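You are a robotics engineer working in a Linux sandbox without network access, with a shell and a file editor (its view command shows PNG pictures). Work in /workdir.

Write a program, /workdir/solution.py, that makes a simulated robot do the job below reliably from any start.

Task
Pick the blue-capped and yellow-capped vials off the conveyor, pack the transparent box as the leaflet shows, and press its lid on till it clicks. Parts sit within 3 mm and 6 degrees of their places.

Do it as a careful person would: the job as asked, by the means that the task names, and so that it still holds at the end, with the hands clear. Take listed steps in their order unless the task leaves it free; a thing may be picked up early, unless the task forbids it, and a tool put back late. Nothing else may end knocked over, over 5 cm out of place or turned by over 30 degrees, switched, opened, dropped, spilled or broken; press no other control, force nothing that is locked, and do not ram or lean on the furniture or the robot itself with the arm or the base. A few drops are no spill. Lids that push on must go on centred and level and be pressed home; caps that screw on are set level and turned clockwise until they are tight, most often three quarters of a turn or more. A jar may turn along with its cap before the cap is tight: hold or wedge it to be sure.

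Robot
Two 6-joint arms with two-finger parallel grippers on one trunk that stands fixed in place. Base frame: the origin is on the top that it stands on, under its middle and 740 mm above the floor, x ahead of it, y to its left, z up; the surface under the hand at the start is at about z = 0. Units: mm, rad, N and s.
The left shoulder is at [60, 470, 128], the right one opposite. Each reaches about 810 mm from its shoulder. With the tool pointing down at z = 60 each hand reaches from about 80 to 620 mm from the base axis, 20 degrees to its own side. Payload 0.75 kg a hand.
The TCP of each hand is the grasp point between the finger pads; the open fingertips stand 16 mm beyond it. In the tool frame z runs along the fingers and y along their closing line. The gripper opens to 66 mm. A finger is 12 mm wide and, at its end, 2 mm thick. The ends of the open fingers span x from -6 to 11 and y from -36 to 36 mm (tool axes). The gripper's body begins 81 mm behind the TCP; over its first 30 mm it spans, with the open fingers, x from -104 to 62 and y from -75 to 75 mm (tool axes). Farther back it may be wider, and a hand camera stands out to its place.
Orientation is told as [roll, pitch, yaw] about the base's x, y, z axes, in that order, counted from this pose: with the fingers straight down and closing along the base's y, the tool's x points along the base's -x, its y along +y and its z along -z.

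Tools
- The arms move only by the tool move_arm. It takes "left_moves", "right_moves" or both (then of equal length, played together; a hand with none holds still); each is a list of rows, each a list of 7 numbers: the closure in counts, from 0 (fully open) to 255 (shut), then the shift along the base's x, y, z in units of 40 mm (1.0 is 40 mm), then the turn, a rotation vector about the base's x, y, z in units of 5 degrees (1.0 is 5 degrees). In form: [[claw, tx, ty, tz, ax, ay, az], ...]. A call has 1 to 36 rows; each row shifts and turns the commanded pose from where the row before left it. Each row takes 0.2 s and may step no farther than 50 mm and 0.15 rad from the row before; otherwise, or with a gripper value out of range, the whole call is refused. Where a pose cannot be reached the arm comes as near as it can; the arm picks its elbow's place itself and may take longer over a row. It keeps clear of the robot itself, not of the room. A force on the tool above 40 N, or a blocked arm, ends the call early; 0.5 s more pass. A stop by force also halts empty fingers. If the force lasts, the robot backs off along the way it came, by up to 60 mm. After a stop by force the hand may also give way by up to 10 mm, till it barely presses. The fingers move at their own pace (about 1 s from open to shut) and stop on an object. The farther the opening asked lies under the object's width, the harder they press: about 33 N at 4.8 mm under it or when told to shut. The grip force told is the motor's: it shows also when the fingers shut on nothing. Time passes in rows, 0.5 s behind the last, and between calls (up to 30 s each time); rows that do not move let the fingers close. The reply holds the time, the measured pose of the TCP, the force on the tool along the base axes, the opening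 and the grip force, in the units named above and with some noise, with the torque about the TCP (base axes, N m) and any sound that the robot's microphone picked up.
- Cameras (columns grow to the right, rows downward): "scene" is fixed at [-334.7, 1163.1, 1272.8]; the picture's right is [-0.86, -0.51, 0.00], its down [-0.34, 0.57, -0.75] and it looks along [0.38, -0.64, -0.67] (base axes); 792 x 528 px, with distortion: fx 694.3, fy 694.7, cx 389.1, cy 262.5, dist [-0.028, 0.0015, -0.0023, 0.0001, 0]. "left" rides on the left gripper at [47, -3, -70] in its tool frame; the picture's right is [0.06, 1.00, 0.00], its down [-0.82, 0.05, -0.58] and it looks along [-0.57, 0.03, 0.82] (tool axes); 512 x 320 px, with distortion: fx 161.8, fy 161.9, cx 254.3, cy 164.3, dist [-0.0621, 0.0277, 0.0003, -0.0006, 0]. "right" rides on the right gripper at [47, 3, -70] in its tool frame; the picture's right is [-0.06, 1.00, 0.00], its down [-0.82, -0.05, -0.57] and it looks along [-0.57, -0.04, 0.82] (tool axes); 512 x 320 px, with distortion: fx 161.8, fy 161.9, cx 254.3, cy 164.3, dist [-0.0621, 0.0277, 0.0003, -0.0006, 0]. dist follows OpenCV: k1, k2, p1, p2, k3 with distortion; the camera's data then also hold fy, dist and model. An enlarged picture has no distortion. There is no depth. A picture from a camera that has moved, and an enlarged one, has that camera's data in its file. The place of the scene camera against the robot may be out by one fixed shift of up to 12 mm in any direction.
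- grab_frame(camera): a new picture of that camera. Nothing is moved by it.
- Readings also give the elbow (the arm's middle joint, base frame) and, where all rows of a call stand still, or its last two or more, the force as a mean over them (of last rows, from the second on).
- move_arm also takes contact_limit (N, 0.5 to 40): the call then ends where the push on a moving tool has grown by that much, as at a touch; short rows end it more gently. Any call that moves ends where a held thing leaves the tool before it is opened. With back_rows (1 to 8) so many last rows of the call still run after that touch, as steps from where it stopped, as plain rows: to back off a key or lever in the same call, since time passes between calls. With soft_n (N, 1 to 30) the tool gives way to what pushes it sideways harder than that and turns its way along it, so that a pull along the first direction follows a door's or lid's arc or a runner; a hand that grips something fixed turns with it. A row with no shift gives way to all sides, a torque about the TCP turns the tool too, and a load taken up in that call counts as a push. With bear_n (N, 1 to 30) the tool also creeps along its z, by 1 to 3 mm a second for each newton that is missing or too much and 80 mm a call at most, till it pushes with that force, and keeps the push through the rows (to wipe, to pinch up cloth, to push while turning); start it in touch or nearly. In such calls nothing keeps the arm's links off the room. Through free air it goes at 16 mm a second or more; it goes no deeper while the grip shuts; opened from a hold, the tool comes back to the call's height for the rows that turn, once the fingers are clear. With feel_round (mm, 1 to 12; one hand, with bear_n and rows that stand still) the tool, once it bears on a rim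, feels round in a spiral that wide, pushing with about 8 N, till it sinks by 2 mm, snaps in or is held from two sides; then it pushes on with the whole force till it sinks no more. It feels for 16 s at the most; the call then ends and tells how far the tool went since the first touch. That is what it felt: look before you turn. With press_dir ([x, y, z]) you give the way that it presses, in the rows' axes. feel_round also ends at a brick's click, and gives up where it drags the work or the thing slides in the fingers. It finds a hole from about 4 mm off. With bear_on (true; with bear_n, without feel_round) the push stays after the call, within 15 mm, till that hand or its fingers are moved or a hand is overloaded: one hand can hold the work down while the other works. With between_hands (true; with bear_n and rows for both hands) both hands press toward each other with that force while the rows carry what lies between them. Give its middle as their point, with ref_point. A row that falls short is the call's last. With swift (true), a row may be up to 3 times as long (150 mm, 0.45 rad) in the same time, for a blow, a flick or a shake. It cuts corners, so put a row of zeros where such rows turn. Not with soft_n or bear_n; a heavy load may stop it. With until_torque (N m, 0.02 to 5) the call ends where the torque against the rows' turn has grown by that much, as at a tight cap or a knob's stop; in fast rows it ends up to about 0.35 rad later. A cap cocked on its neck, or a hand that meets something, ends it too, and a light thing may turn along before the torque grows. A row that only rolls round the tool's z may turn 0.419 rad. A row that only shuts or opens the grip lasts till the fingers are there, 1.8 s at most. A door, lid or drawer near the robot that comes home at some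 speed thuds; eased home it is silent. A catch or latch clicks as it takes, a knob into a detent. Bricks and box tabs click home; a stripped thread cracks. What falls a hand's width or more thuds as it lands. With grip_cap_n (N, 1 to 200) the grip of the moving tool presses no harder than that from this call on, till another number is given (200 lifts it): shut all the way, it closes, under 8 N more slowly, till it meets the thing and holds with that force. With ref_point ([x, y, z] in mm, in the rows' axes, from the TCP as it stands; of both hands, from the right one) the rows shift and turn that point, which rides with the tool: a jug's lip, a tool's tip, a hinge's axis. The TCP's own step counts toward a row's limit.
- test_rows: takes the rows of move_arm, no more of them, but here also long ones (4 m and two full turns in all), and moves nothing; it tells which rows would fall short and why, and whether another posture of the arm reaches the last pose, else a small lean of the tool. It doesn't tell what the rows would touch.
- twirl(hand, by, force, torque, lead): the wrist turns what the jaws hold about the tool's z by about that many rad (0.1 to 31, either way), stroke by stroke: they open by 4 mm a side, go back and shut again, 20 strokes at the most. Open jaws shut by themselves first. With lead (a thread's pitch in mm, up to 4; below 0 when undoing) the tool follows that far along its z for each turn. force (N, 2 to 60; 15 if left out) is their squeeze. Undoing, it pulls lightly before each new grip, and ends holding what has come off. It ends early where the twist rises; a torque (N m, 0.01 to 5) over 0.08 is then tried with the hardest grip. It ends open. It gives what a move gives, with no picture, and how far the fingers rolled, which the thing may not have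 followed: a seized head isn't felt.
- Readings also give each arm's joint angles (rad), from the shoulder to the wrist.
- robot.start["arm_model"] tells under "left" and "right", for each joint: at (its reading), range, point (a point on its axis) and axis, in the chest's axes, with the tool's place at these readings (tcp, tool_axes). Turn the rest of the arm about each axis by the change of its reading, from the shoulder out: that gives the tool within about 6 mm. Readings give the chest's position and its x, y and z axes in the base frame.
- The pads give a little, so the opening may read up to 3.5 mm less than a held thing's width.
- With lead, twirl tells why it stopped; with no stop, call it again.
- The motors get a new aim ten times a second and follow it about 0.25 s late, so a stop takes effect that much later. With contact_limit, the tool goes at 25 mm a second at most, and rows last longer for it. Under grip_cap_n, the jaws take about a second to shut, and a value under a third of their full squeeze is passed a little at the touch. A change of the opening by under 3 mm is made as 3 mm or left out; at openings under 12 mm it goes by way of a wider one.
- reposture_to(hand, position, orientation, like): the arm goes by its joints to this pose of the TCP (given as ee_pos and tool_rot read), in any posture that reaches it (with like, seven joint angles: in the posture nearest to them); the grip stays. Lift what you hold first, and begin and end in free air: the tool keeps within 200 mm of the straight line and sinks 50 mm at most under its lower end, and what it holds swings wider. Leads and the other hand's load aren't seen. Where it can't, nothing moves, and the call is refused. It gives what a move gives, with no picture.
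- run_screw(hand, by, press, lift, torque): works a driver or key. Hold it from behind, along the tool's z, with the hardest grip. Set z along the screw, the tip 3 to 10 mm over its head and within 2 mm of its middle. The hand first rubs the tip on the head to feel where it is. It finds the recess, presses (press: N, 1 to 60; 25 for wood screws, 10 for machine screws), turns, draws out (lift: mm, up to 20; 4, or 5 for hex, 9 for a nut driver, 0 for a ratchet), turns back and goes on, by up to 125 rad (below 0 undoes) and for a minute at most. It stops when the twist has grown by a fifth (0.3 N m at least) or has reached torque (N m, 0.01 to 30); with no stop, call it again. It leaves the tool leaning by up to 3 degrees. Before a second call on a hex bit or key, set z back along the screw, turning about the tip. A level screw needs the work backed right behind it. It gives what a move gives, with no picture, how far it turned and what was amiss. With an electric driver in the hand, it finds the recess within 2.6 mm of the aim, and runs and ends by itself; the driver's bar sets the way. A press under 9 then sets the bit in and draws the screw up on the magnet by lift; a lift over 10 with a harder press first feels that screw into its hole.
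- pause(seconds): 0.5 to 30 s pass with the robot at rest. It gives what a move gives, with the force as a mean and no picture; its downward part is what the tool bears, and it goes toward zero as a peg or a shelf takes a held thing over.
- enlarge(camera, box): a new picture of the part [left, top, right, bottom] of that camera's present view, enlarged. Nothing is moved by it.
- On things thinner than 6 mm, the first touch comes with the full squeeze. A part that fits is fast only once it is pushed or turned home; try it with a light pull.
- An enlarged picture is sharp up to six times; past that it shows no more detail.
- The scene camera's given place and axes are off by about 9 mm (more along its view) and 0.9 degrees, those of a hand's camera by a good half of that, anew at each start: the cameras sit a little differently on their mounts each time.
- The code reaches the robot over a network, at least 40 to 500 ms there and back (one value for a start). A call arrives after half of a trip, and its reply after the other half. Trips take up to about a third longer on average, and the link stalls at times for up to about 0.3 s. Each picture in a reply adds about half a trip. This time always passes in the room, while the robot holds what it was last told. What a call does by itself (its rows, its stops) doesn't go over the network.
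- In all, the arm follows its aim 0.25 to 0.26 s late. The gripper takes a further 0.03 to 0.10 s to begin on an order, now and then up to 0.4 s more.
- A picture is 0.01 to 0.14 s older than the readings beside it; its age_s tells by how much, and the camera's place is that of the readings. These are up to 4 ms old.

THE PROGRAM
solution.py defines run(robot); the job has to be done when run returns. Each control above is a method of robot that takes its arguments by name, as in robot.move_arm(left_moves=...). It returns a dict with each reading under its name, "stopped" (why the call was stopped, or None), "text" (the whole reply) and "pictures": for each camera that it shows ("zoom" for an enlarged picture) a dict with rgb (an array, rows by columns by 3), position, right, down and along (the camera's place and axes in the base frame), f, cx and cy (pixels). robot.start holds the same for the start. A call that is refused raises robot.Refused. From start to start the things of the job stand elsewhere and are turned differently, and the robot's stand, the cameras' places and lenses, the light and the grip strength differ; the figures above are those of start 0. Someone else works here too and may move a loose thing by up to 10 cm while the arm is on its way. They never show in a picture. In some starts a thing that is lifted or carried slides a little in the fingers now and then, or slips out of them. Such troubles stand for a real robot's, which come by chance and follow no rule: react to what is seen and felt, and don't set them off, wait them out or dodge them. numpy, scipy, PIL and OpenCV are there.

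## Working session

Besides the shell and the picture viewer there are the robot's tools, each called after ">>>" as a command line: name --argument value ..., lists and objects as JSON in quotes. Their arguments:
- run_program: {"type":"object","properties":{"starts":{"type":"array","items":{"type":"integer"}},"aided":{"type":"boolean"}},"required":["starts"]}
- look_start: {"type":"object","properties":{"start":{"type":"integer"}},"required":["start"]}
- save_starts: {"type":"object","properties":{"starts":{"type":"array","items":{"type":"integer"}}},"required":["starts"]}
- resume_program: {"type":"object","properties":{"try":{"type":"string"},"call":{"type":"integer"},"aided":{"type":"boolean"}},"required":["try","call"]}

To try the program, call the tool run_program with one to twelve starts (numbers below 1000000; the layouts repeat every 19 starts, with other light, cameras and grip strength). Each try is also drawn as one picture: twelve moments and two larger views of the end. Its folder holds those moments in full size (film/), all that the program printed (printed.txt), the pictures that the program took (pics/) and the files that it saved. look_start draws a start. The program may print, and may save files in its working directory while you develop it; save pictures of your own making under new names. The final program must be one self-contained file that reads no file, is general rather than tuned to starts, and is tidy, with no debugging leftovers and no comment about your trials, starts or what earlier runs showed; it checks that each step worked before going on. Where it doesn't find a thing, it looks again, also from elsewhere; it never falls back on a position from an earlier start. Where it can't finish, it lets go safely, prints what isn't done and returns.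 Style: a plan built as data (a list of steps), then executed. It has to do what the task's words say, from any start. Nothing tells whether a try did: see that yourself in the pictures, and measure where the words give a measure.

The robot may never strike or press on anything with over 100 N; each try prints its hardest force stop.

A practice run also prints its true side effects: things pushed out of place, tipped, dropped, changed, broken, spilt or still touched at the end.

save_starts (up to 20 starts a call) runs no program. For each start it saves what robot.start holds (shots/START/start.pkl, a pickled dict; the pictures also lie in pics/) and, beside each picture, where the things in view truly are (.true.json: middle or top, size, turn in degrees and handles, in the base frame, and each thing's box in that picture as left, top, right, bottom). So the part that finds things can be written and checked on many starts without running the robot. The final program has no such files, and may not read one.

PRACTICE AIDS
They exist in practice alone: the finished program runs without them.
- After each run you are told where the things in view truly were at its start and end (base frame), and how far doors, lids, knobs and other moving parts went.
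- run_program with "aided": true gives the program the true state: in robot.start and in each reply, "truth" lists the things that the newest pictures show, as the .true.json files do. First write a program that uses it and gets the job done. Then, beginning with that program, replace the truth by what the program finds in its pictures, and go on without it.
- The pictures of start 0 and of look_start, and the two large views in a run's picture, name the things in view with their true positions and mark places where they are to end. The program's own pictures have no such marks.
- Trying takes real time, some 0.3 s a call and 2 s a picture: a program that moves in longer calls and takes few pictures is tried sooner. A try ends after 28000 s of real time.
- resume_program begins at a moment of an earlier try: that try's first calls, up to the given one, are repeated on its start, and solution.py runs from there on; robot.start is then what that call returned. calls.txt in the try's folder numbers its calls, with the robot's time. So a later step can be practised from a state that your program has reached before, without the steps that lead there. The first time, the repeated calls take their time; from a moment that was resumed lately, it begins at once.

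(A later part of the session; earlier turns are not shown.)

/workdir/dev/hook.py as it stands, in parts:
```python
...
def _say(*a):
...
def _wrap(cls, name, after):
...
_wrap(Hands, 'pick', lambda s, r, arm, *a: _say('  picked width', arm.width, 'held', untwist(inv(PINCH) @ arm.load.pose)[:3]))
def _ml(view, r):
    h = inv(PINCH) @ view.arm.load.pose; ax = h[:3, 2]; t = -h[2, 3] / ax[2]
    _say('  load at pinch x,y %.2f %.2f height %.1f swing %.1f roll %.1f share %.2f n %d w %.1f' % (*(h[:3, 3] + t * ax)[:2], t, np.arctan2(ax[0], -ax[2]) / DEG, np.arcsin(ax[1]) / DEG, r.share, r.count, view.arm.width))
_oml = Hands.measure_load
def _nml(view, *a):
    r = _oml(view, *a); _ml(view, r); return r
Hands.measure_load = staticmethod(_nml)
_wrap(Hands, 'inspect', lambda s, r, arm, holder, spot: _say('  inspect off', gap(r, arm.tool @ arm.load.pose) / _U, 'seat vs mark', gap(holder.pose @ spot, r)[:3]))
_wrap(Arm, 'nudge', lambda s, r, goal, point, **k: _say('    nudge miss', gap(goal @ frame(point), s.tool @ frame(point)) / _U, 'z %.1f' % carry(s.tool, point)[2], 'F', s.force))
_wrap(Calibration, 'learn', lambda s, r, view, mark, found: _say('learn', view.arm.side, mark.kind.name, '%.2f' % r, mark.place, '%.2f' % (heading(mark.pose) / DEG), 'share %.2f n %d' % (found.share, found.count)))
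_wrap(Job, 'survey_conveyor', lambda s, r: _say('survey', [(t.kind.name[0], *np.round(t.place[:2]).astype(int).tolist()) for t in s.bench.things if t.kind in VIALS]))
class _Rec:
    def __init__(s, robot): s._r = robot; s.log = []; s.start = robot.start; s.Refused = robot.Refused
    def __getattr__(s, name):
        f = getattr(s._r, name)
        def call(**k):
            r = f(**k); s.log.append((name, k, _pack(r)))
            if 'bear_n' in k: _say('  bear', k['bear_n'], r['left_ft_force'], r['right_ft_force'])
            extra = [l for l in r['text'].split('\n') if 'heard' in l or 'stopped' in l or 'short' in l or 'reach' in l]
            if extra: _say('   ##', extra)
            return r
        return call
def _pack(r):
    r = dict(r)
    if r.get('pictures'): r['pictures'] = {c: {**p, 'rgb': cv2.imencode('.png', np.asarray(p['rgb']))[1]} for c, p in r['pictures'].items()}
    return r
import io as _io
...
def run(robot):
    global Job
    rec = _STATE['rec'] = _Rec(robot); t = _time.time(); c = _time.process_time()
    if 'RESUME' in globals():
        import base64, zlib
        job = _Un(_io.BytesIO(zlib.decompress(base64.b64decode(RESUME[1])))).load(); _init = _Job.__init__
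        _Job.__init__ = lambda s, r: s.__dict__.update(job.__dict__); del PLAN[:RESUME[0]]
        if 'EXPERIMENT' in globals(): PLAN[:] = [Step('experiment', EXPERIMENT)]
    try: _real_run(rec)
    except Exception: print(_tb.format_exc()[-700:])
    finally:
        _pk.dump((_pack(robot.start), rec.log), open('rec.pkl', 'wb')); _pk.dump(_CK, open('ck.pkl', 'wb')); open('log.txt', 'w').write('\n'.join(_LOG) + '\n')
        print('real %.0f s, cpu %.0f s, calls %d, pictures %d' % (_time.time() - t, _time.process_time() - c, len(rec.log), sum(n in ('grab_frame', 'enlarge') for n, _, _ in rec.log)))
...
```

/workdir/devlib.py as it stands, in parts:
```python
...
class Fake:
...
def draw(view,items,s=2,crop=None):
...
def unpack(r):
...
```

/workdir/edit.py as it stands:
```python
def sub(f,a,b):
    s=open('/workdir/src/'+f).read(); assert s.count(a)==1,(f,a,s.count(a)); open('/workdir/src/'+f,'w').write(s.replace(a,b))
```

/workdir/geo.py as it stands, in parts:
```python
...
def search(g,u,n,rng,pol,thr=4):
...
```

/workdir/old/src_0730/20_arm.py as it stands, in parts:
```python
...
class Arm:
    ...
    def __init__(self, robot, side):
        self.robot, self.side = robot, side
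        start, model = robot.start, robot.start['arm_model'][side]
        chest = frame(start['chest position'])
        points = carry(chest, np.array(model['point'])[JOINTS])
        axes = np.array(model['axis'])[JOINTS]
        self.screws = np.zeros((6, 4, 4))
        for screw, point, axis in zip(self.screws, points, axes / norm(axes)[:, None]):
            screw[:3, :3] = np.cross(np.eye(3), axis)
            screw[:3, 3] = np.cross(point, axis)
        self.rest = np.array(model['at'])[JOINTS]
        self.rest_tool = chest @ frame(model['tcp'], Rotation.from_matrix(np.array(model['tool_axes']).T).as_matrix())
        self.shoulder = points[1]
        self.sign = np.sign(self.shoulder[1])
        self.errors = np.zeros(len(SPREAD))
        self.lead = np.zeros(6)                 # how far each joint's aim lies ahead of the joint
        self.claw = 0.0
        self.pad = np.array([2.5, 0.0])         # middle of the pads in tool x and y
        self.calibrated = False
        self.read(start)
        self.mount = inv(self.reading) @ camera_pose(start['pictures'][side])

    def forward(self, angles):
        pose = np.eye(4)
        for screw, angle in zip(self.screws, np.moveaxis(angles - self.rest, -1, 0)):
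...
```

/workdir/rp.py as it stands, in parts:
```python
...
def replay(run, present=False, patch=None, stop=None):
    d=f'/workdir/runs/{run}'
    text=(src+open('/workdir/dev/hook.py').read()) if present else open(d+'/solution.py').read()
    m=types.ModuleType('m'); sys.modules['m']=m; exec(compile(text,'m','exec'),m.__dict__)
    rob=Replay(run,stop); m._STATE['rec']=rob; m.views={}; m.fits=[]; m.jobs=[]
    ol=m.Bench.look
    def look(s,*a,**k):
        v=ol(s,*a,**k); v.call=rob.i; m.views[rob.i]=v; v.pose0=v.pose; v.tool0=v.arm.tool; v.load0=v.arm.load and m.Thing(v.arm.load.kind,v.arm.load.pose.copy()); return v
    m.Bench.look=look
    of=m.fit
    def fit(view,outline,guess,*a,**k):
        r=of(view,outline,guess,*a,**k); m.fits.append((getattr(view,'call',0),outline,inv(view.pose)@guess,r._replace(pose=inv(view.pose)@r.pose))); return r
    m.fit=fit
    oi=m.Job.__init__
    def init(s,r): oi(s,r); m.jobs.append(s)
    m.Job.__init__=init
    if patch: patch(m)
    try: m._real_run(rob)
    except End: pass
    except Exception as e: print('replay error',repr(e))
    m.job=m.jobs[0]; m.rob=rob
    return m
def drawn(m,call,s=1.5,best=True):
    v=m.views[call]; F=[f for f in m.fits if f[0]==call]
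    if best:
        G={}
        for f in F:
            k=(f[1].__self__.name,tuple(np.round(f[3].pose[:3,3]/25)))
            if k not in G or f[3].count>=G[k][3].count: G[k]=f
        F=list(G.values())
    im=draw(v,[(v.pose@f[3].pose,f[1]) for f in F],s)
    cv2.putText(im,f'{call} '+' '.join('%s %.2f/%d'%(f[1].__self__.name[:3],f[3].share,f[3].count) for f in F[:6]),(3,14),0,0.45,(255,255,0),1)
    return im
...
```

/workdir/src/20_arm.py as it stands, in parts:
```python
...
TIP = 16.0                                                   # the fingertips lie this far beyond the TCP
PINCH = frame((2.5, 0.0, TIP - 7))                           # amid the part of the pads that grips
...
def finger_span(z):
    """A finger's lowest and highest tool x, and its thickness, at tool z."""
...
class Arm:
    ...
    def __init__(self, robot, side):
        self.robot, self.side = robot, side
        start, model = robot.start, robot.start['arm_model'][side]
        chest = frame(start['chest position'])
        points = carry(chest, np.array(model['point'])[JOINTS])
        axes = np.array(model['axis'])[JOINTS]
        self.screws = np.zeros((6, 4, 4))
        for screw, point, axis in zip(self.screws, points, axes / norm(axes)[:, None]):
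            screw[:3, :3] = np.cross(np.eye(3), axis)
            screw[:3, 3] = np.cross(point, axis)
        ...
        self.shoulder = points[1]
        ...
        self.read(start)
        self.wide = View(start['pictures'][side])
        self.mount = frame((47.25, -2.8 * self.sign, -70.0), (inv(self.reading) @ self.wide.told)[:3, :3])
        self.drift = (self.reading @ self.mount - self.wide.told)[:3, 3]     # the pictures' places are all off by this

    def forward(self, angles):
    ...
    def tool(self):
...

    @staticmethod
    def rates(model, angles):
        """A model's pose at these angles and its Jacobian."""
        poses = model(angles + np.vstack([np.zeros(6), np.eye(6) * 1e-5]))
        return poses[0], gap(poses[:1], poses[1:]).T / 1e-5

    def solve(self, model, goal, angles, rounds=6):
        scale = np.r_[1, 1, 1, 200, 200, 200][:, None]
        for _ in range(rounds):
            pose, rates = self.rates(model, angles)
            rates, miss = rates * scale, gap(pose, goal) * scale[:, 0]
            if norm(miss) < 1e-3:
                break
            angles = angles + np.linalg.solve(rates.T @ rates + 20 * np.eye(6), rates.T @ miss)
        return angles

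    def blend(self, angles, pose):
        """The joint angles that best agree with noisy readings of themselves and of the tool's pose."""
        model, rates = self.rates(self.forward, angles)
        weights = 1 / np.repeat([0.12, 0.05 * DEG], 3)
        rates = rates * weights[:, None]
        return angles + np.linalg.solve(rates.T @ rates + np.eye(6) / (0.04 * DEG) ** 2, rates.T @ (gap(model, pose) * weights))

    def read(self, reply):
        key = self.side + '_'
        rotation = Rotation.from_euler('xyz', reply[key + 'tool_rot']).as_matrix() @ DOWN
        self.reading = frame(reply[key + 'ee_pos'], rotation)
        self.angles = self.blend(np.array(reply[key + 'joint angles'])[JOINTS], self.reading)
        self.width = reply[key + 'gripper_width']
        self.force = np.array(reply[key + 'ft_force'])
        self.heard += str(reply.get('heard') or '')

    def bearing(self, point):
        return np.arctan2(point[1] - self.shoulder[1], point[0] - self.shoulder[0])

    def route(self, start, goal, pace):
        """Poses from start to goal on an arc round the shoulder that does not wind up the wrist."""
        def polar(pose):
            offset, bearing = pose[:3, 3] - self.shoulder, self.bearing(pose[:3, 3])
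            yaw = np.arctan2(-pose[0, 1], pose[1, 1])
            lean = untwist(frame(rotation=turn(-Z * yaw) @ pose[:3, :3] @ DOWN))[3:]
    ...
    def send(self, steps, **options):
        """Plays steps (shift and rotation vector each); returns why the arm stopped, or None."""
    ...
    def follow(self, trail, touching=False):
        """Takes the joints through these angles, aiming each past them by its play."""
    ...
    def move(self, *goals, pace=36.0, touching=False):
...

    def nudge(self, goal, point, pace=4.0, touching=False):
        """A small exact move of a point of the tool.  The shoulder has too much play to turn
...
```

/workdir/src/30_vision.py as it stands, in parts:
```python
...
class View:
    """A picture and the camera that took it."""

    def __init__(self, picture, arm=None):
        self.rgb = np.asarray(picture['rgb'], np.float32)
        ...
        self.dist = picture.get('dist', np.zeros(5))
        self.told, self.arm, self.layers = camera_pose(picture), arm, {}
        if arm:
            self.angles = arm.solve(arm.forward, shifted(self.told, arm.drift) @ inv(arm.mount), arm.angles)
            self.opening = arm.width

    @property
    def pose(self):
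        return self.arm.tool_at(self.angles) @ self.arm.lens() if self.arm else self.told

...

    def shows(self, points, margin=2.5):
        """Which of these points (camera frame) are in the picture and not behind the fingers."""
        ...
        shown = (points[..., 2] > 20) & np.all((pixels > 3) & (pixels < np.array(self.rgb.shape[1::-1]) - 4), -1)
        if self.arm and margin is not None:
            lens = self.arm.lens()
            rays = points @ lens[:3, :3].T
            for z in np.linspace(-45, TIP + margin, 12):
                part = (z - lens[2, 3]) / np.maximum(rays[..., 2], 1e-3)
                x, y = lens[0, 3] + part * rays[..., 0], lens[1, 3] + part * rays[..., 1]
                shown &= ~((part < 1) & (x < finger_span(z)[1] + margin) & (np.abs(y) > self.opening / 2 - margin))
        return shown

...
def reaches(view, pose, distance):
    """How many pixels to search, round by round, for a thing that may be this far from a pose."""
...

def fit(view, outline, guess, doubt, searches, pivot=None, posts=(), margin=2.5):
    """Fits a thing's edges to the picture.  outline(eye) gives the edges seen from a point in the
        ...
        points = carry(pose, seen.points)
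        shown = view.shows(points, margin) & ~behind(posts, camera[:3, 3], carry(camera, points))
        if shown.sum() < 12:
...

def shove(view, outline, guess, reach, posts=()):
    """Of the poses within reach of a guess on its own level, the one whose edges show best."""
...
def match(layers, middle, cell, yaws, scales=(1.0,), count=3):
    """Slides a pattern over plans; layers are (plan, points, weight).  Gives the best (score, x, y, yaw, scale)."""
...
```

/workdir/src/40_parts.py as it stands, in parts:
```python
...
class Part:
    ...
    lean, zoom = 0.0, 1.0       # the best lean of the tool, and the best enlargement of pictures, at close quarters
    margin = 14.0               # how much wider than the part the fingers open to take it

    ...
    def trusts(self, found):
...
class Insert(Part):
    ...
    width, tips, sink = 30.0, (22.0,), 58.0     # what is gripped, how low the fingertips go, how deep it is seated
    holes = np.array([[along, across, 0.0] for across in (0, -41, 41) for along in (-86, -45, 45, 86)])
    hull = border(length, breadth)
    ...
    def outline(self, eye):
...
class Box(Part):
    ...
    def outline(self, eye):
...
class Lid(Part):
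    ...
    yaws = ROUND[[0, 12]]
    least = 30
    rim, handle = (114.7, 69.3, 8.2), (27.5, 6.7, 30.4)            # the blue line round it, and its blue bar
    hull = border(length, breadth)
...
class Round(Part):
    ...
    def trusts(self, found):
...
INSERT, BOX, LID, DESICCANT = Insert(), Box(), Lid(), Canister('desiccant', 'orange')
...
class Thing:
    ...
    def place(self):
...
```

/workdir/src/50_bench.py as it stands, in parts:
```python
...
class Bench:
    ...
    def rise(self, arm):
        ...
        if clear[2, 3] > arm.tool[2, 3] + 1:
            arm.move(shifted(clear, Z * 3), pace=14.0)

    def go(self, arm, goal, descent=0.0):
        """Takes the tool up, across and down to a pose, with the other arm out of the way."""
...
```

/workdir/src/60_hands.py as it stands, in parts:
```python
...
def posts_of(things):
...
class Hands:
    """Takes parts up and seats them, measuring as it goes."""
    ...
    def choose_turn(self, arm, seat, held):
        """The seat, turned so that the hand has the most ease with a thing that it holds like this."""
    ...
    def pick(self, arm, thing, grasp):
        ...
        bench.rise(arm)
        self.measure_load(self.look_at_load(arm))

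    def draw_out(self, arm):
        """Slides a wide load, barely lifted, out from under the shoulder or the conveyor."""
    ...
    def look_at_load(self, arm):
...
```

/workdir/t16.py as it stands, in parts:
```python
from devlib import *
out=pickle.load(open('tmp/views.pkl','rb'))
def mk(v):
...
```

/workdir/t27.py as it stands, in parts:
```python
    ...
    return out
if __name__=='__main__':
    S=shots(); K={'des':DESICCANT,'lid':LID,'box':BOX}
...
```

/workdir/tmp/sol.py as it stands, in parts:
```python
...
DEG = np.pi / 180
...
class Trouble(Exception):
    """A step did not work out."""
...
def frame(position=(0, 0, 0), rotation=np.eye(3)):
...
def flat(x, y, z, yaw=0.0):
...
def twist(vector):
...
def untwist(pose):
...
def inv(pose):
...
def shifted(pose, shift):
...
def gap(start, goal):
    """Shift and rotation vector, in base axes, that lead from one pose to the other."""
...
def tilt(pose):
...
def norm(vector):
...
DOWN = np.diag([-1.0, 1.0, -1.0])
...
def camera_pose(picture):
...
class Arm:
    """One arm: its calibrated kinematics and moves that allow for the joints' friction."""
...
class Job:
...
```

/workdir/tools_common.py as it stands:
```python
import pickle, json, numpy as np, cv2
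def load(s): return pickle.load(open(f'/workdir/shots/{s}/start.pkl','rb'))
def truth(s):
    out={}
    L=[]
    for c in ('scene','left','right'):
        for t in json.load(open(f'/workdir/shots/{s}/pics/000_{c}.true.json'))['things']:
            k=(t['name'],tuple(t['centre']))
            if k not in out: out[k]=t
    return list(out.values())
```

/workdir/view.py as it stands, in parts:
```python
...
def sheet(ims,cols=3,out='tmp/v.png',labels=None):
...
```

View /workdir/tmp/v.png

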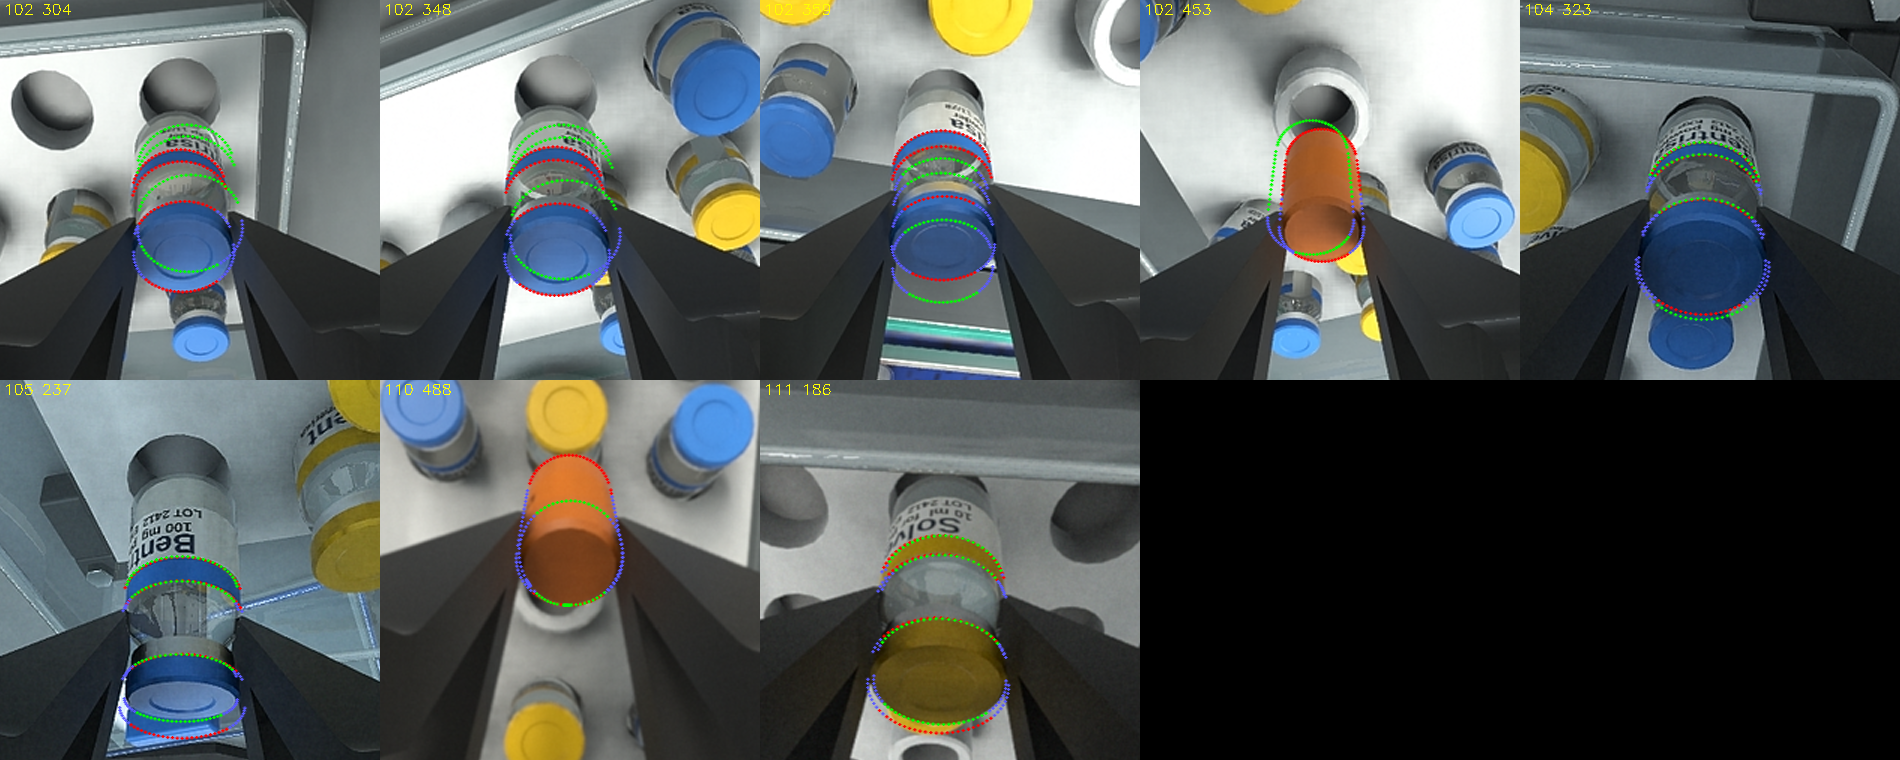

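```bash
cd /workdir && cat > t38.py <<'E'
from devlib import *
for d in sorted(glob.glob('runs/022*'))+sorted(glob.glob('runs/021*')):
    st,log=pickle.load(open(d+'/rec.pkl','rb')); last=st; rows={'left':[],'right':[]}
    def rd(r,s): return frame(r[s+'_ee_pos'],Rotation.from_euler('xyz',r[s+'_tool_rot']).as_matrix()@DOWN)
    for n,k,r in log:
        if 'left_ee_pos' in r: last=r
        if n in('grab_frame','enlarge'):
            s=k['camera']; p=list(r['pictures'].values())[0]; rows[s].append((rd(last,s),camera_pose(p)))
    out=d[-8:]
    for s in rows:
        A=np.vstack([np.c_[T[:3,:3],np.eye(3)] for T,C in rows[s]]); b=np.concatenate([C[:3,3]-T[:3,3] for T,C in rows[s]])
        x=np.linalg.lstsq(A,b,rcond=None)[0]; res=(A@x-b).reshape(-1,3)
        ang=np.array([untwist(inv(T)@C)[3:] for T,C in rows[s]])/DEG
        out+=f' | {s[0]} mount {x[:3]} drift {x[3:]} rms {res.std():.2f} angsd {ang.std(0).max():.2f}'
    print(out)
print(p.keys()); print(st['pictures']['right'].keys())
E
python t38.py
```

```text
start100 | l mount [ 47.26  -2.79 -70.  ] drift [ 0.8  -0.68  0.53] rms 0.21 angsd 0.05 | r mount [ 47.31   2.75 -69.85] drift [ 0.13 -0.35 -0.85] rms 0.19 angsd 0.06
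start101 | l mount [ 47.28  -2.87 -70.08] drift [0.7  0.79 0.43] rms 0.18 angsd 0.08 | r mount [ 47.3    2.84 -70.04] drift [ 0.45  0.18 -1.03] rms 0.19 angsd 0.06
start102 | l mount [ 47.25  -2.77 -70.23] drift [0.84 0.45 0.26] rms 0.17 angsd 0.05 | r mount [ 43.75   2.57 -65.05] drift [ 0.37  0.03 -0.94] rms 0.18 angsd 0.05
start103 | l mount [ 47.26  -2.84 -70.03] drift [0.77 0.65 0.47] rms 0.19 angsd 0.05 | r mount [ 47.24   2.92 -69.99] drift [ 0.46  0.01 -0.95] rms 0.24 angsd 0.07
start104 | l mount [ 47.21  -2.83 -70.27] drift [-0.65 -0.6   0.11] rms 0.22 angsd 0.06 | r mount [ 47.52   2.79 -69.68] drift [-0.42 -0.09 -0.59] rms 0.26 angsd 0.07
start105 | l mount [ 47.27  -2.78 -70.01] drift [ 0.81 -0.2   0.47] rms 0.25 angsd 0.08 | r mount [ 47.24   2.83 -70.09] drift [ 0.3  -0.26 -0.99] rms 0.22 angsd 0.08
start106 | l mount [ 47.25  -2.84 -70.07] drift [-1.09  0.13  0.48] rms 0.17 angsd 0.05 | r mount [ 47.25   2.78 -70.09] drift [-0.41  0.25 -1.09] rms 0.18 angsd 0.06
start107 | l mount [ 47.25  -2.82 -70.3 ] drift [ 0.17 -0.76  0.05] rms 0.20 angsd 0.06 | r mount [ 47.17   2.78 -70.16] drift [-0.13 -0.26 -0.87] rms 0.22 angsd 0.06
start108 | l mount [ 47.22  -2.87 -70.27] drift [1.01 0.34 0.23] rms 0.23 angsd 0.07 | r mount [ 47.14   2.81 -70.11] drift [ 0.34 -0.09 -1.14] rms 0.20 angsd 0.05
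start109 | l mount [ 47.22  -2.81 -70.26] drift [-1.    0.41  0.28] rms 0.17 angsd 0.06 | r mount [ 47.21   2.83 -69.88] drift [-0.33  0.3  -0.87] rms 0.19 angsd 0.06
start110 | l mount [ 47.26  -2.86 -70.21] drift [ 0.94 -0.38  0.25] rms 0.20 angsd 0.07 | r mount [ 47.25   2.79 -70.02] drift [ 0.22 -0.32 -0.96] rms 0.23 angsd 0.06
start111 | l mount [ 47.3   -2.85 -70.02] drift [0.67 0.9  0.5 ] rms 0.23 angsd 0.06 | r mount [ 47.31   2.88 -70.02] drift [ 0.41  0.21 -1.17] rms 0.45 angsd 0.10
_start13 | l mount [ 47.28  -2.78 -70.  ] drift [ 0.95 -0.06  0.51] rms 0.19 angsd 0.07 | r mount [ 46.18   2.75 -68.31] drift [ 0.33 -0.24 -0.78] rms 0.17 angsd 0.07
_start15 | l mount [ 47.26  -2.8  -70.04] drift [-0.54  1.05  0.56] rms 0.17 angsd 0.05 | r mount [ 47.33   2.83 -69.87] drift [ 0.02  0.46 -0.98] rms 0.18 angsd 0.05
_start18 | l mount [ 47.14  -2.84 -70.14] drift [0.33 1.03 0.36] rms 0.19 angsd 0.09 | r mount [ 47.27   2.83 -69.95] drift [ 0.31  0.37 -0.96] rms 0.20 angsd 0.08
1_start2 | l mount [ 47.28  -2.84 -70.06] drift [0.88 0.04 0.4 ] rms 0.19 angsd 0.05 | r mount [ 47.28   2.79 -70.28] drift [ 0.33 -0.06 -1.1 ] rms 0.18 angsd 0.06
1_start7 | l mount [ 47.22  -2.87 -70.23] drift [-1.09 -0.27  0.28] rms 0.20 angsd 0.06 | r mount [ 47.34   2.85 -69.96] drift [-0.45  0.11 -0.89] rms 0.19 angsd 0.06
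dict_keys(['position', 'right', 'down', 'along', 'f', 'cx', 'cy', 'fy', 'dist', 'model', 'age_s', 'rgb'])
dict_keys(['position', 'right', 'down', 'along', 'f', 'cx', 'cy', 'fy', 'dist', 'model', 'age_s', 'rgb'])
```

```bash
cd /workdir && cat > t39.py <<'E'
from devlib import *
for d in sorted(glob.glob('runs/022*'))[:8]:
    st,log=pickle.load(open(d+'/rec.pkl','rb')); st=unpack(st); out=d[-8:]
    for s in ('left','right'):
        m=st['arm_model'][s]; a=Arm(Fake(st),s)
        out+=f" | {np.array(m['tcp'])+[0,0,128]-st[s+'_ee_pos']} {np.array(m['point'])[1]} drift {a.drift}"
    print(out)
print(st['arm_model']['right']); print(st['chest position'])
E
python t39.py
```

```text
start100 | [ 0.  -0.1  0.1] [ 60. 470.   0.] drift [-0.83  0.99 -0.51] | [-0.1  0.1  0.1] [  60. -470.    0.] drift [-0.16  0.36  0.6 ]
start101 | [-0.1  0.2  0. ] [ 60. 470.   0.] drift [-0.7  -0.98 -0.59] | [ 0.   0.1 -0.1] [  60. -470.    0.] drift [-0.22 -0.37  0.99]
start102 | [ 0.   0.1 -0.1] [ 60. 470.   0.] drift [-0.76 -0.67 -0.51] | [ 0.1  0.1 -0.1] [  60. -470.    0.] drift [-3.93  0.14  5.99]
start103 | [-0.1  0.2 -0.1] [ 60. 470.   0.] drift [-0.73 -0.78 -0.11] | [ 0.  -0.1 -0.1] [  60. -470.    0.] drift [-0.3  -0.05  1.04]
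start104 | [-0.1  0.   0. ] [ 60. 470.   0.] drift [ 0.45  0.65 -0.35] | [0.  0.1 0.3] [  60. -470.    0.] drift [0.64 0.04 0.59]
start105 | [0.  0.1 0.1] [ 60. 470.   0.] drift [-0.77  0.36 -0.8 ] | [0.  0.1 0. ] [  60. -470.    0.] drift [-0.34  0.33  0.91]
start106 | [-0.3  0.1  0.1] [ 60. 470.   0.] drift [ 1.17 -0.04 -0.81] | [-0.2  0.2 -0.1] [  60. -470.    0.] drift [ 0.48 -0.26  1.18]
start107 | [0. 0. 0.] [ 60. 470.   0.] drift [-0.17  0.76 -0.5 ] | [ 0.  -0.3  0.1] [  60. -470.    0.] drift [0.04 0.6  0.6 ]
{'at': [0.91193, 0.32899, 0.0, 1.14476, 0.00035, 1.68075, 0.91036], 'range': [[-3.05433, 3.05433], [-1.81514, 1.22173], [0.0, 0.0], [0.03491, 3.10669], [-3.05433, 3.05433], [-1.8326, 2.19911], [-3.05433, 3.05433]], 'point': [[60.0, -470.0, -48.0], [60.0, -470.0, 0.0], [60.0, -470.0, 0.0], [153.8, -348.8, 264.7], [275.7, -191.4, 284.1], [336.6, -112.7, 293.8], [335.8, -113.7, 189.1]], 'axis': [[0.0, 0.0, 1.0], [-0.7907, 0.6122, 0.0], [0.0, 0.0, 0.0], [-0.7907, 0.6122, 0.0], [0.6093, 0.787, 0.0969], [-0.7907, 0.6121, 0.0003], [-0.0081, -0.01, -0.9999]], 'slides': [False, False, False, False, False, False, False], 'tcp': [335.1, -114.7, 94.1], 'tool_axes': [[-1.0, -0.0008, 0.0073], [-0.0009, 1.0, -0.01], [-0.0073, -0.01, -0.9999]]}
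[-0.0, 0.0, 128.1]
```

```bash
cd /workdir && cat > t38.py <<'E'
from devlib import *
allr=[]
for d in sorted(glob.glob('runs/022*')):
    st,log=pickle.load(open(d+'/rec.pkl','rb')); last=st; rows={'left':[],'right':[]}
    def rd(r,s): return frame(r[s+'_ee_pos'],Rotation.from_euler('xyz',r[s+'_tool_rot']).as_matrix()@DOWN)
    for i,(n,k,r) in enumerate(log):
        if 'left_ee_pos' in r: last=r
        if n in('grab_frame','enlarge'):
            s=k['camera']; p=list(r['pictures'].values())[0]; rows[s].append((rd(last,s),camera_pose(p),i+1))
    for s in rows:
        A=np.vstack([np.c_[T[:3,:3],np.eye(3)] for T,C,_ in rows[s]]); b=np.concatenate([C[:3,3]-T[:3,3] for T,C,_ in rows[s]])
        x=np.linalg.lstsq(A,b,rcond=None)[0]; res=(A@x-b).reshape(-1,3); allr+=list(norm(res))
        for e,(_,_,i) in zip(res,rows[s]):
            if norm(e)>1.2: print(d[-3:],s,i,e)
print(np.percentile(allr,[50,75,90,95,99]))
E
python t38.py
```

```text
100 left 61 [-0.59 -0.05 -1.06]
100 left 251 [ 0.08  0.49 -1.21]
103 right 318 [-0.03  0.27  1.26]
104 left 196 [ 0.01  0.11 -1.33]
104 right 67 [ 0.19  0.42 -1.31]
105 left 62 [-0.15  0.13 -1.76]
108 left 411 [-0.4   0.09 -1.15]
108 left 461 [ 0.51 -0.28  1.4 ]
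111 left 717 [ 0.24 -0.27  2.  ]
111 right 365 [-0.26  0.06 -1.71]
111 right 385 [1.35 1.61 5.11]
111 right 762 [0.72 0.25 1.6 ]
[0.28 0.39 0.51 0.63 0.96]
```

```bash
cd /workdir && python - <<'E'
from edit import sub
f='20_arm.py'
sub(f,"""        self.wide = View(start['pictures'][side])
        self.mount = frame((47.25, -2.8 * self.sign, -70.0), (inv(self.reading) @ self.wide.told)[:3, :3])
        self.drift = (self.reading @ self.mount - self.wide.told)[:3, 3]     # the pictures' places are all off by this
""","""        self.mount = inv(self.reading) @ camera_pose(start['pictures'][side])
        self.mountings = [np.c_[np.diag([10, 0.4, 0.4, 0.4]), [10, 0, 0, 0]]]
        self.wide = View(start['pictures'][side], self)
""")
sub(f,'''    def bearing(self, point):''','''    def read_camera(self, told):
        """Takes a picture's pose as a newer reading.  How far out the camera sits, and the one
        shift by which these poses are off, are worked out from all pictures so far."""
        usual = np.array([47.25, -2.8 * self.sign, -70.0])
        self.mountings.append(np.c_[self.reading[:3, :3] @ usual, np.eye(3), (told - self.reading)[:3, 3]])
        rows = np.vstack(self.mountings)
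        scale, *shift = np.linalg.lstsq(rows[:, :4], rows[:, 4], rcond=None)[0]
        self.mount[:3, 3] = scale * usual
        angles = self.solve(self.forward, inv(frame(shift)) @ told @ inv(self.mount), self.angles)
        self.lead, self.angles = self.lead + self.angles - angles, angles

    def bearing(self, point):''')
sub(f,'''    def nudge(self''','''    def pull_up(self, height, pace=14.0):
        """Straight up if the joints allow it, else as straight as they do."""
        trail = self.trail([shifted(self.tool, Z * height)], pace)
        if trail is None:
            self.send([np.r_[Z * pace, 0, 0, 0]] * int(height / pace + 1))
        else:
            self.follow(trail)

    def nudge(self''')
f='30_vision.py'
sub(f,"""    def __init__(self, picture, arm=None):""","""    def __init__(self, picture, arm):""")
sub(f,"""        self.told, self.arm, self.layers = camera_pose(picture), arm, {}
        if arm:
            self.angles = arm.solve(arm.forward, shifted(self.told, arm.drift) @ inv(arm.mount), arm.angles)
            self.opening = arm.width
""","""        arm.read_camera(camera_pose(picture))
        self.arm, self.angles, self.opening, self.layers = arm, arm.angles, arm.width, {}
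""")
sub(f,"return self.arm.tool_at(self.angles) @ self.arm.lens() if self.arm else self.told","return self.arm.tool_at(self.angles) @ self.arm.lens()")
sub(f,'''    def shows(self, points, margin=2.5):''','''    def shows(self, points):''')
sub(f,"""        if self.arm and margin is not None:
            lens = self.arm.lens()
            rays = points @ lens[:3, :3].T
            for z in np.linspace(-45, TIP + margin, 12):
                part = (z - lens[2, 3]) / np.maximum(rays[..., 2], 1e-3)
                x, y = lens[0, 3] + part * rays[..., 0], lens[1, 3] + part * rays[..., 1]
                shown &= ~((part < 1) & (x < finger_span(z)[1] + margin) & (np.abs(y) > self.opening / 2 - margin))
""","""        lens, margin = self.arm.lens(), 2.5
        rays = points @ lens[:3, :3].T
        for z in np.linspace(-45, TIP + margin, 12):
            part = (z - lens[2, 3]) / np.maximum(rays[..., 2], 1e-3)
            x, y = lens[0, 3] + part * rays[..., 0], lens[1, 3] + part * rays[..., 1]
            shown &= ~((part < 1) & (x < finger_span(z)[1] + margin) & (np.abs(y) > self.opening / 2 - margin))
""")
sub(f,"posts=(), margin=2.5):","posts=()):")
sub(f,"view.shows(points, margin)","view.shows(points)")
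sub('50_bench.py',"arm.move(shifted(clear, Z * 3), pace=14.0)","arm.pull_up(clear[2, 3] - arm.tool[2, 3] + 3)")
s=open('src/60_hands.py').read()
a=s.index("    @staticmethod\n    def measure_load"); b=s.index("    @staticmethod\n    def press_home")
s=s[:a]+'''    @staticmethod
    def measure_load(view, posts=()):
        """Finds how the load lies in the fingers, in which it may have slid, swung and spun; None if it cannot."""
        arm, kind = view.arm, view.arm.load.kind
        if arm.width < kind.width - 8:
            raise Trouble(f'the {kind.name} has slipped out of the fingers')
        pinch = arm.tool @ PINCH
        best = fit(view, kind.outline, arm.tool @ arm.load.pose, (0.6, 0.6, 0.6, 0.4, 1, 1), [3, 2, 2], pinch, posts)
        if best.share > 0.8 and best.count > kind.least / 2:
            return best
        spins = range(-16, 17, 8) if kind is INSERT else [0]
        slips = [(slide, swing, spin) for slide in (0, 7) for swing in range(-48, 49, 6) for spin in spins]
        for slide, swing, spin in sorted(slips, key=lambda slip: norm(np.array(slip))):
            guess = pinch @ twist([0, 0, slide, 0, swing * DEG, 0]) @ inv(PINCH) @ arm.load.pose @ flat(0, 0, 0, spin * DEG)
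            found = fit(view, kind.outline, guess, (3, 1.5, 3, 1.5, 4, 4), reaches(view, guess, 4), pinch, posts)
            best = found if found.count * found.share > 1.15 * best.count * best.share else best
            if kind.trusts(best) and best.share > 0.88:
                break
        return best if kind.trusts(best) else None

    def check_load(self, arm):
        """Measures the load in free air, if need be against other backgrounds; gives the picture."""
        for _ in range(3):
            view = self.look_at_load(arm)
            found = self.measure_load(view)
            if found:
                arm.load.pose = inv(arm.tool) @ found.pose
                return view
            arm.pull_up(20)
        raise Trouble(f'the {arm.load.kind.name} cannot be made out in the fingers')

    def inspect(self, arm, holder):
        """Measures the load and, where the picture shows it, the insert that is to hold it; gives the holder's pose."""
        view = self.check_load(arm)
        if holder.kind is INSERT:
            load = Thing(arm.load.kind, arm.tool @ arm.load.pose)
            posts = posts_of([load, *self.bench.things])
            guess = shove(view, INSERT.openings, holder.pose, 7, posts)
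            found = fit(view, INSERT.openings, guess, (1.5, 1.5, 1, 0.3, 0.3, 0.7), [3, 2, 2], flat(*load.place[:2], BOX.floor), posts)
            if found.share > 0.5 and found.count > 15:
                return found.pose
        return holder.pose

    def sinks(self, arm, holder, seat, height):
        """Whether the load stands upright at no more than this height over its seat."""
        if (arm.tool @ arm.load.pose)[2, 3] > seat[2, 3] + height:
            return False
        found = self.measure_load(self.look_at_load(arm), posts_of([holder]))
        if not found or found.pose[2, 3] > seat[2, 3] + height or tilt(found.pose) > arm.load.kind.cant:
            return False
        arm.load.pose = inv(arm.tool) @ found.pose
        return True

    def seat(self, arm, holder, spot):
        """Lowers the load to a pose given in the holder's frame; gives that pose as last seen."""
        load, kind, holder = arm.load, arm.load.kind, Thing(holder.kind, holder.pose)

        def lower(height, touching=False):
            arm.nudge(shifted(holder.pose @ spot, Z * height) @ inv(load.pose), load.place, touching=touching)

        def offset():
            return gap(holder.pose @ spot, arm.tool @ load.pose)

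        for _ in range(6):
            spot = inv(holder.pose) @ self.choose_turn(arm, holder.pose @ spot, load)
            self.bench.go(arm, shifted(holder.pose @ spot, Z * (kind.sink + 24)) @ inv(load.pose), 20)
            holder.pose = self.inspect(arm, holder)
            if norm(offset()[3:5]) > 5 * DEG:
                continue
            lower(kind.sink + 11)
            holder.pose = self.inspect(arm, holder)
            for height in (6, 4.5, 3):
                lower(kind.sink + height)
                if norm(offset()[:2]) < 0.7:
                    break
            lower(max(kind.sink - 9, 1), True)
            if not self.sinks(arm, holder, holder.pose @ spot, kind.sink - kind.bite):
                continue
            for _ in range(3):
                if offset()[2] > 2.5:
                    lower(0.5, True)
            if self.sinks(arm, holder, holder.pose @ spot, kind.drop):
                return holder.pose @ spot
        raise Trouble(f'the {kind.name} does not go in')

'''+s[b:]
s=s.replace("        self.measure_load(self.look_at_load(arm))\n\n    def draw_out","        self.check_load(arm)\n\n    def draw_out")
open('src/60_hands.py','w').write(s)
f='40_parts.py'
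sub(f,"""    margin = 14.0 ""","""    cant = 8 * DEG              # how much it may tilt on its way into its seat
    bite, drop = 4.5, 5.0       # so deep it must be to count as in, and from so high it may be left to settle
    margin = 14.0 """)
sub(f,"""    holes = np.array(""","""    cant, bite, drop = 3 * DEG, 2.5, 10.0
    holes = np.array(""")
sub(f,"""    least = 30
    rim, handle""","""    least, cant, bite, drop = 30, 2 * DEG, 1.5, 4.5
    rim, handle""")
s=open('dev/hook.py').read()
a=s.index("def _ml(view"); b=s.index("_wrap(Arm, 'nudge'")
s=s[:a]+'''_oml = Hands.measure_load
def _nml(view, *a):
    r = _oml(view, *a)
    if r is None: _say('  load unseen'); return r
    h = inv(view.arm.tool @ PINCH) @ r.pose; ax = h[:3, 2]; t = -h[2, 3] / ax[2]
    _say('  load at pinch x,y %.2f %.2f height %.1f swing %.1f roll %.1f share %.2f n %d w %.1f' % (*(h[:3, 3] + t * ax)[:2], t, np.arctan2(ax[0], -ax[2]) / DEG, np.arcsin(ax[1]) / DEG, r.share, r.count, view.arm.width))
    return r
Hands.measure_load = staticmethod(_nml)
_wrap(Hands, 'inspect', lambda s, r, arm, holder: _say('  holder', 'kept' if r is holder.pose else gap(holder.pose, r) / _U))
_wrap(Hands, 'sinks', lambda s, r, arm, holder, seat, height: _say('  sinks', r, 'off', gap(seat, arm.tool @ arm.load.pose) / _U))
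_VIEWS = {}; _FITS = []
def _call():
    rec = _STATE['rec']; return len(rec.log) if isinstance(rec, _Rec) else rec.i
def _seen(s, v, *a, **k):
    v.call = _call(); arm = v.arm
    _VIEWS[v.call] = dict(pose=v.pose, tool=arm.tool, lens=arm.lens(), width=arm.width, side=arm.side, angles=arm.angles, load=arm.load and (arm.load.kind.name, arm.load.pose.copy()), things=[(t.kind.name, t.pose.copy()) for t in s.things])
_wrap(Bench, 'look', _seen)
_ofit = fit
def fit(view, outline, guess, *a, **k):
    r = _ofit(view, outline, guess, *a, **k)
    if hasattr(outline, '__self__'): _FITS.append((getattr(view, 'call', 0), outline.__self__.name, outline.__name__, inv(view.pose) @ r.pose, r.share, r.count))
    return r
'''+s[b:]
s=s.replace("_pk.dump(_CK, open('ck.pkl', 'wb'));","_pk.dump(_CK, open('ck.pkl', 'wb')); _pk.dump((_VIEWS, _FITS), open('views.pkl', 'wb'));")
open('dev/hook.py','w').write(s)
E
cat > vw.py <<'E'
# vw.py run "[calls]" [columns] [scale]: recorded views with their fits, without a replay
from devlib import *
KINDS={k.name:k for k in (INSERT,BOX,LID,DESICCANT,*VIALS)}
class FA:
    def __init__(s,r): s.l=r['lens']; s.tool=r['tool']; s.width=r['width']; s.load=r['load'] and Thing(KINDS[r['load'][0]],r['load'][1].copy()); s.side=r['side']; s.angles=r['angles']
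    def lens(s): return s.l
    def read_camera(s,t): pass
    def tool_at(s,a): return s.tool
class Run:
    def __init__(s,run):
        d=glob.glob(f'/workdir/runs/{run.replace("_","_start") if "start" not in run else run}')[0]; s.name=d.split('/')[-1]
        s.start,s.log=pickle.load(open(d+'/rec.pkl','rb')); s.views,s.fits=pickle.load(open(d+'/views.pkl','rb'))
    def view(s,call):
        call=min(s.views,key=lambda c:abs(c-call)); r=s.views[call]
        v=View(list(unpack(s.log[call-1][2])['pictures'].values())[0],FA(r)); v.call=call; v.things=[Thing(KINDS[n],p) for n,p in r['things']]; return v
    def drawn(s,call,scale=1.2,fits=True):
        v=s.view(call); G={}
        for c,name,o,pose,share,count in s.fits:
            k=(name,tuple(np.round(pose[:3,3]/40)))
            if c==v.call and fits and (k not in G or count*share>=G[k][3]*G[k][4]): G[k]=(name,o,pose,share,count)
        F=sorted(G.values(),key=lambda f:-f[3]*f[4])[:8]
        im=draw(v,[(v.pose@f[2],getattr(KINDS[f[0]],f[1])) for f in F if f[3]>0.3],scale)
        cv2.putText(im,f'{s.name[-3:]}:{v.call} '+' '.join('%s %.2f/%d'%(f[0][:3],f[3],f[4]) for f in F[:4]),(3,14),0,0.45,(255,255,0),1); return im
if __name__=='__main__':
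    R=Run(sys.argv[1]); sheet([R.drawn(c,float(sys.argv[4]) if len(sys.argv)>4 else 1.2) for c in eval(sys.argv[2])],int(sys.argv[3]) if len(sys.argv)>3 else 3)
E
cat > st.py <<'E'
import sys,re,glob,numpy as np
num=r'-?\d+\.?\d*'; quiet=len(sys.argv)>2
tot=[0,0]
for d in sorted(glob.glob(f'/workdir/runs/{sys.argv[1]}*')):
    L=open(d+'/log.txt').read().split('\n'); print('==',d.split('/')[-1])
    row=None
    def out(row):
        if row:
            tot[0]+=1; tot[1]+=row.count('NO')
            if not quiet or re.search('NO|TROUBLE|##|unseen|kept|None',row) and not re.search(r'^\s*\d+ \w [il] [^NTU#]*$',row.replace('kept','').replace("## ['heard: snap']",'')): print(row)
    for l in L:
        if ' grasp ' in l:
            out(row); m=re.match(r'\[(\d+)\] grasp (\w)\w+ (\w).*cost (\S+) lean (\S+) z (\S+)',l); row='%4s %s %s c%s L%s |'%m.groups()[:5]; kind=m[3]
        elif row is None:
            if 'TROUBLE' in l or '##' in l: print(l[:170])
        elif 'picked' in l: row+=' w'+re.search(r'width (\S+)',l)[1]
        elif 'load at' in l:
            v=[float(x) for x in re.findall(num,l.split('x,y')[1])]
            if '(' not in row or abs(v[3]-last[3])>2.5 or abs(v[2]-last[2])>1.5 or abs(v[4]-last[4])>1.5 or v[5]<0.8: row+=' (x%.1f y%.1f h%.1f s%.0f r%.1f %.2f)'%tuple(v[:6])
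            last=v
        elif 'nudge miss' in l:
            v=[float(x) for x in re.findall(num,l.split('miss')[1])]; row+=' %.1f'%np.hypot(*v[:2])+('[z%+.0f]'%v[2] if abs(v[2])>2.5 else '')
        elif 'sinks' in l:
            v=[float(x) for x in re.findall(num,l.split('off')[1])]; row+=' <%s%.1f@%.0f>'%('' if 'True' in l else 'NO ',np.hypot(*v[:2]),v[2])
        elif 'holder' in l:
            if 'kept' in l: row+=' kept' if kind not in 'il' else ''
            else: v=[float(x) for x in re.findall(num,l.split('holder')[1])]; row+=' H%.1f'%np.hypot(*v[:2])
        elif 'load unseen' in l: row+=' UNSEEN'
        elif 'measured None' in l: row+=' None'
        elif 'snap' in l: row+=' snap'
        elif 'TROUBLE' in l or '##' in l: row+='\n      '+l[:150]+'\n      '
    out(row)
print('transfers',tot[0],'blocked',tot[1])
E
python - <<'E'
import sys; sys.path.insert(0,'/workdir')
from devlib import *
for s in (0,13):
    j=Job(Fake(load(s))); print([ (a.mount[:3,3], a.lead/DEG) for a in j.bench.arms])
E
sed -n '/STEP 17/,/TROUBLE/p' runs/022_start101/log.txt | cut -c1-150; ls runs/022_start101/pics | tail -22 | head -8
```

```text
[(array([ 47.59,  -2.82, -70.51]), array([ 0.02,  0.04, -0.07, -0.02,  0.06,  0.  ])), (array([ 46.8 ,   2.77, -69.34]), array([-0.01,  0.03, -0.07,  0.02,  0.05,  0.02]))]
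[(array([ 47.17,  -2.8 , -69.88]), array([-0.03, -0.03,  0.05,  0.07, -0.02,  0.01])), (array([ 45.74,   2.71, -67.76]), array([ 0.  ,  0.1 , -0.18, -0.01,  0.14, -0.03]))]
[479] STEP 17 press the lid on till it clicks
[481] found lid [ 101.55 -279.95    0.  ] 177
[481] grasp right lid [ 101.55 -279.95    0.  ] -> [172.31 -26.23  56.  ] cost 1.6 lean 0 z 30.0
[487]   measured [ 0.58 -0.72 -0.95 -0.2   0.08 -0.11]
[490]   drawn to [ 102.12 -280.67   -0.95] 177 [-0.1  0.3 10.9]
[492]   load at pinch x,y 0.09 0.59 height 20.3 swing 0.2 roll 0.3 share 0.90 n 47 w 13.3
[492]   picked width 13.3 held [ 0.03  0.47 20.31]
[496]   ! inspect the lid cannot be made out in the fingers
[496] TROUBLE the lid cannot be made out in the fingers
[501] STEP 17 press the lid on till it clicks
[503] found lid [ 100.93 -282.43    0.  ] 177
[503] grasp right lid [ 100.93 -282.43    0.  ] -> [172.31 -26.23  56.  ] cost 2.4 lean 0 z 30.0
[509]   measured [ 0.55 -0.76 -0.98 -0.2  -0.3  -0.06]
[512]   drawn to [ 101.47 -283.19   -0.98] 177 [0.7 0.5 6.7]
[514]   load at pinch x,y -0.69 0.29 height 20.9 swing -0.3 roll -0.0 share 0.87 n 45 w 13.3
[514]   picked width 13.3 held [-0.59  0.29 20.86]
[518]   load at pinch x,y -1.32 -0.04 height 21.0 swing -0.2 roll 0.1 share 0.82 n 42 w 13.3
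[518]   inspect off [ 0.22 -0.73 28.19 -0.32 -0.39 -0.1 ] seat vs mark [0. 0. 0.]
[519]     nudge miss [-0.49  0.46  0.06  0.1   0.23 -0.05] z 73.4 F [-0.3  3.4  3.8]
[520]   load at pinch x,y -1.20 -0.19 height 21.0 swing -0.3 roll 0.0 share 0.85 n 41 w 13.3
[520]   inspect off [-0.36  0.32 17.03  0.04  0.29 -0.06] seat vs mark [0. 0. 0.]
[521]     nudge miss [ 0.98  0.43 -0.07  0.1  -0.04 -0.08] z 68.3 F [ 0.  -2.   1.2]
[522]     nudge miss [-0.2  -0.53 -0.59 -0.07  0.01 -0.06] z 66.3 F [1.1 1.7 3.4]
[523]     nudge miss [ 0.57  0.15  0.    0.03 -0.23  0.13] z 65.4 F [1.3 2.  2.4]
[524]     nudge miss [ 0.43 -0.64  0.89  0.03 -0.06 -0.1 ] z 58.3 F [-0.2  0.5  5.7]
[525]   load at pinch x,y -0.67 -0.15 height 20.8 swing 0.2 roll 0.2 share 0.92 n 47 w 13.3
[525]   inspect off [ 0.48 -1.    2.12  0.5  -0.31  0.  ] seat vs mark [0. 0. 0.]
[526]     nudge miss [ 0.62 -1.1   1.03 -0.09 -0.07  0.02] z 57.9 F [ -4.8 -14.3  -2.1]
[527]   bear 12 [0.5, -0.8, 0.0] [-4.4, -15.8, 11.7]
[527]    ## ['heard: snap']
[528]   bear 2 [0.6, -1.0, -0.9] [-3.7, -17.0, 7.2]
[530] STEP 18 take the hands clear
535_right.json
535_right.png
538_right.json
538_right.png
543_right.json
543_right.png
548_right.json
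548_right.png
```

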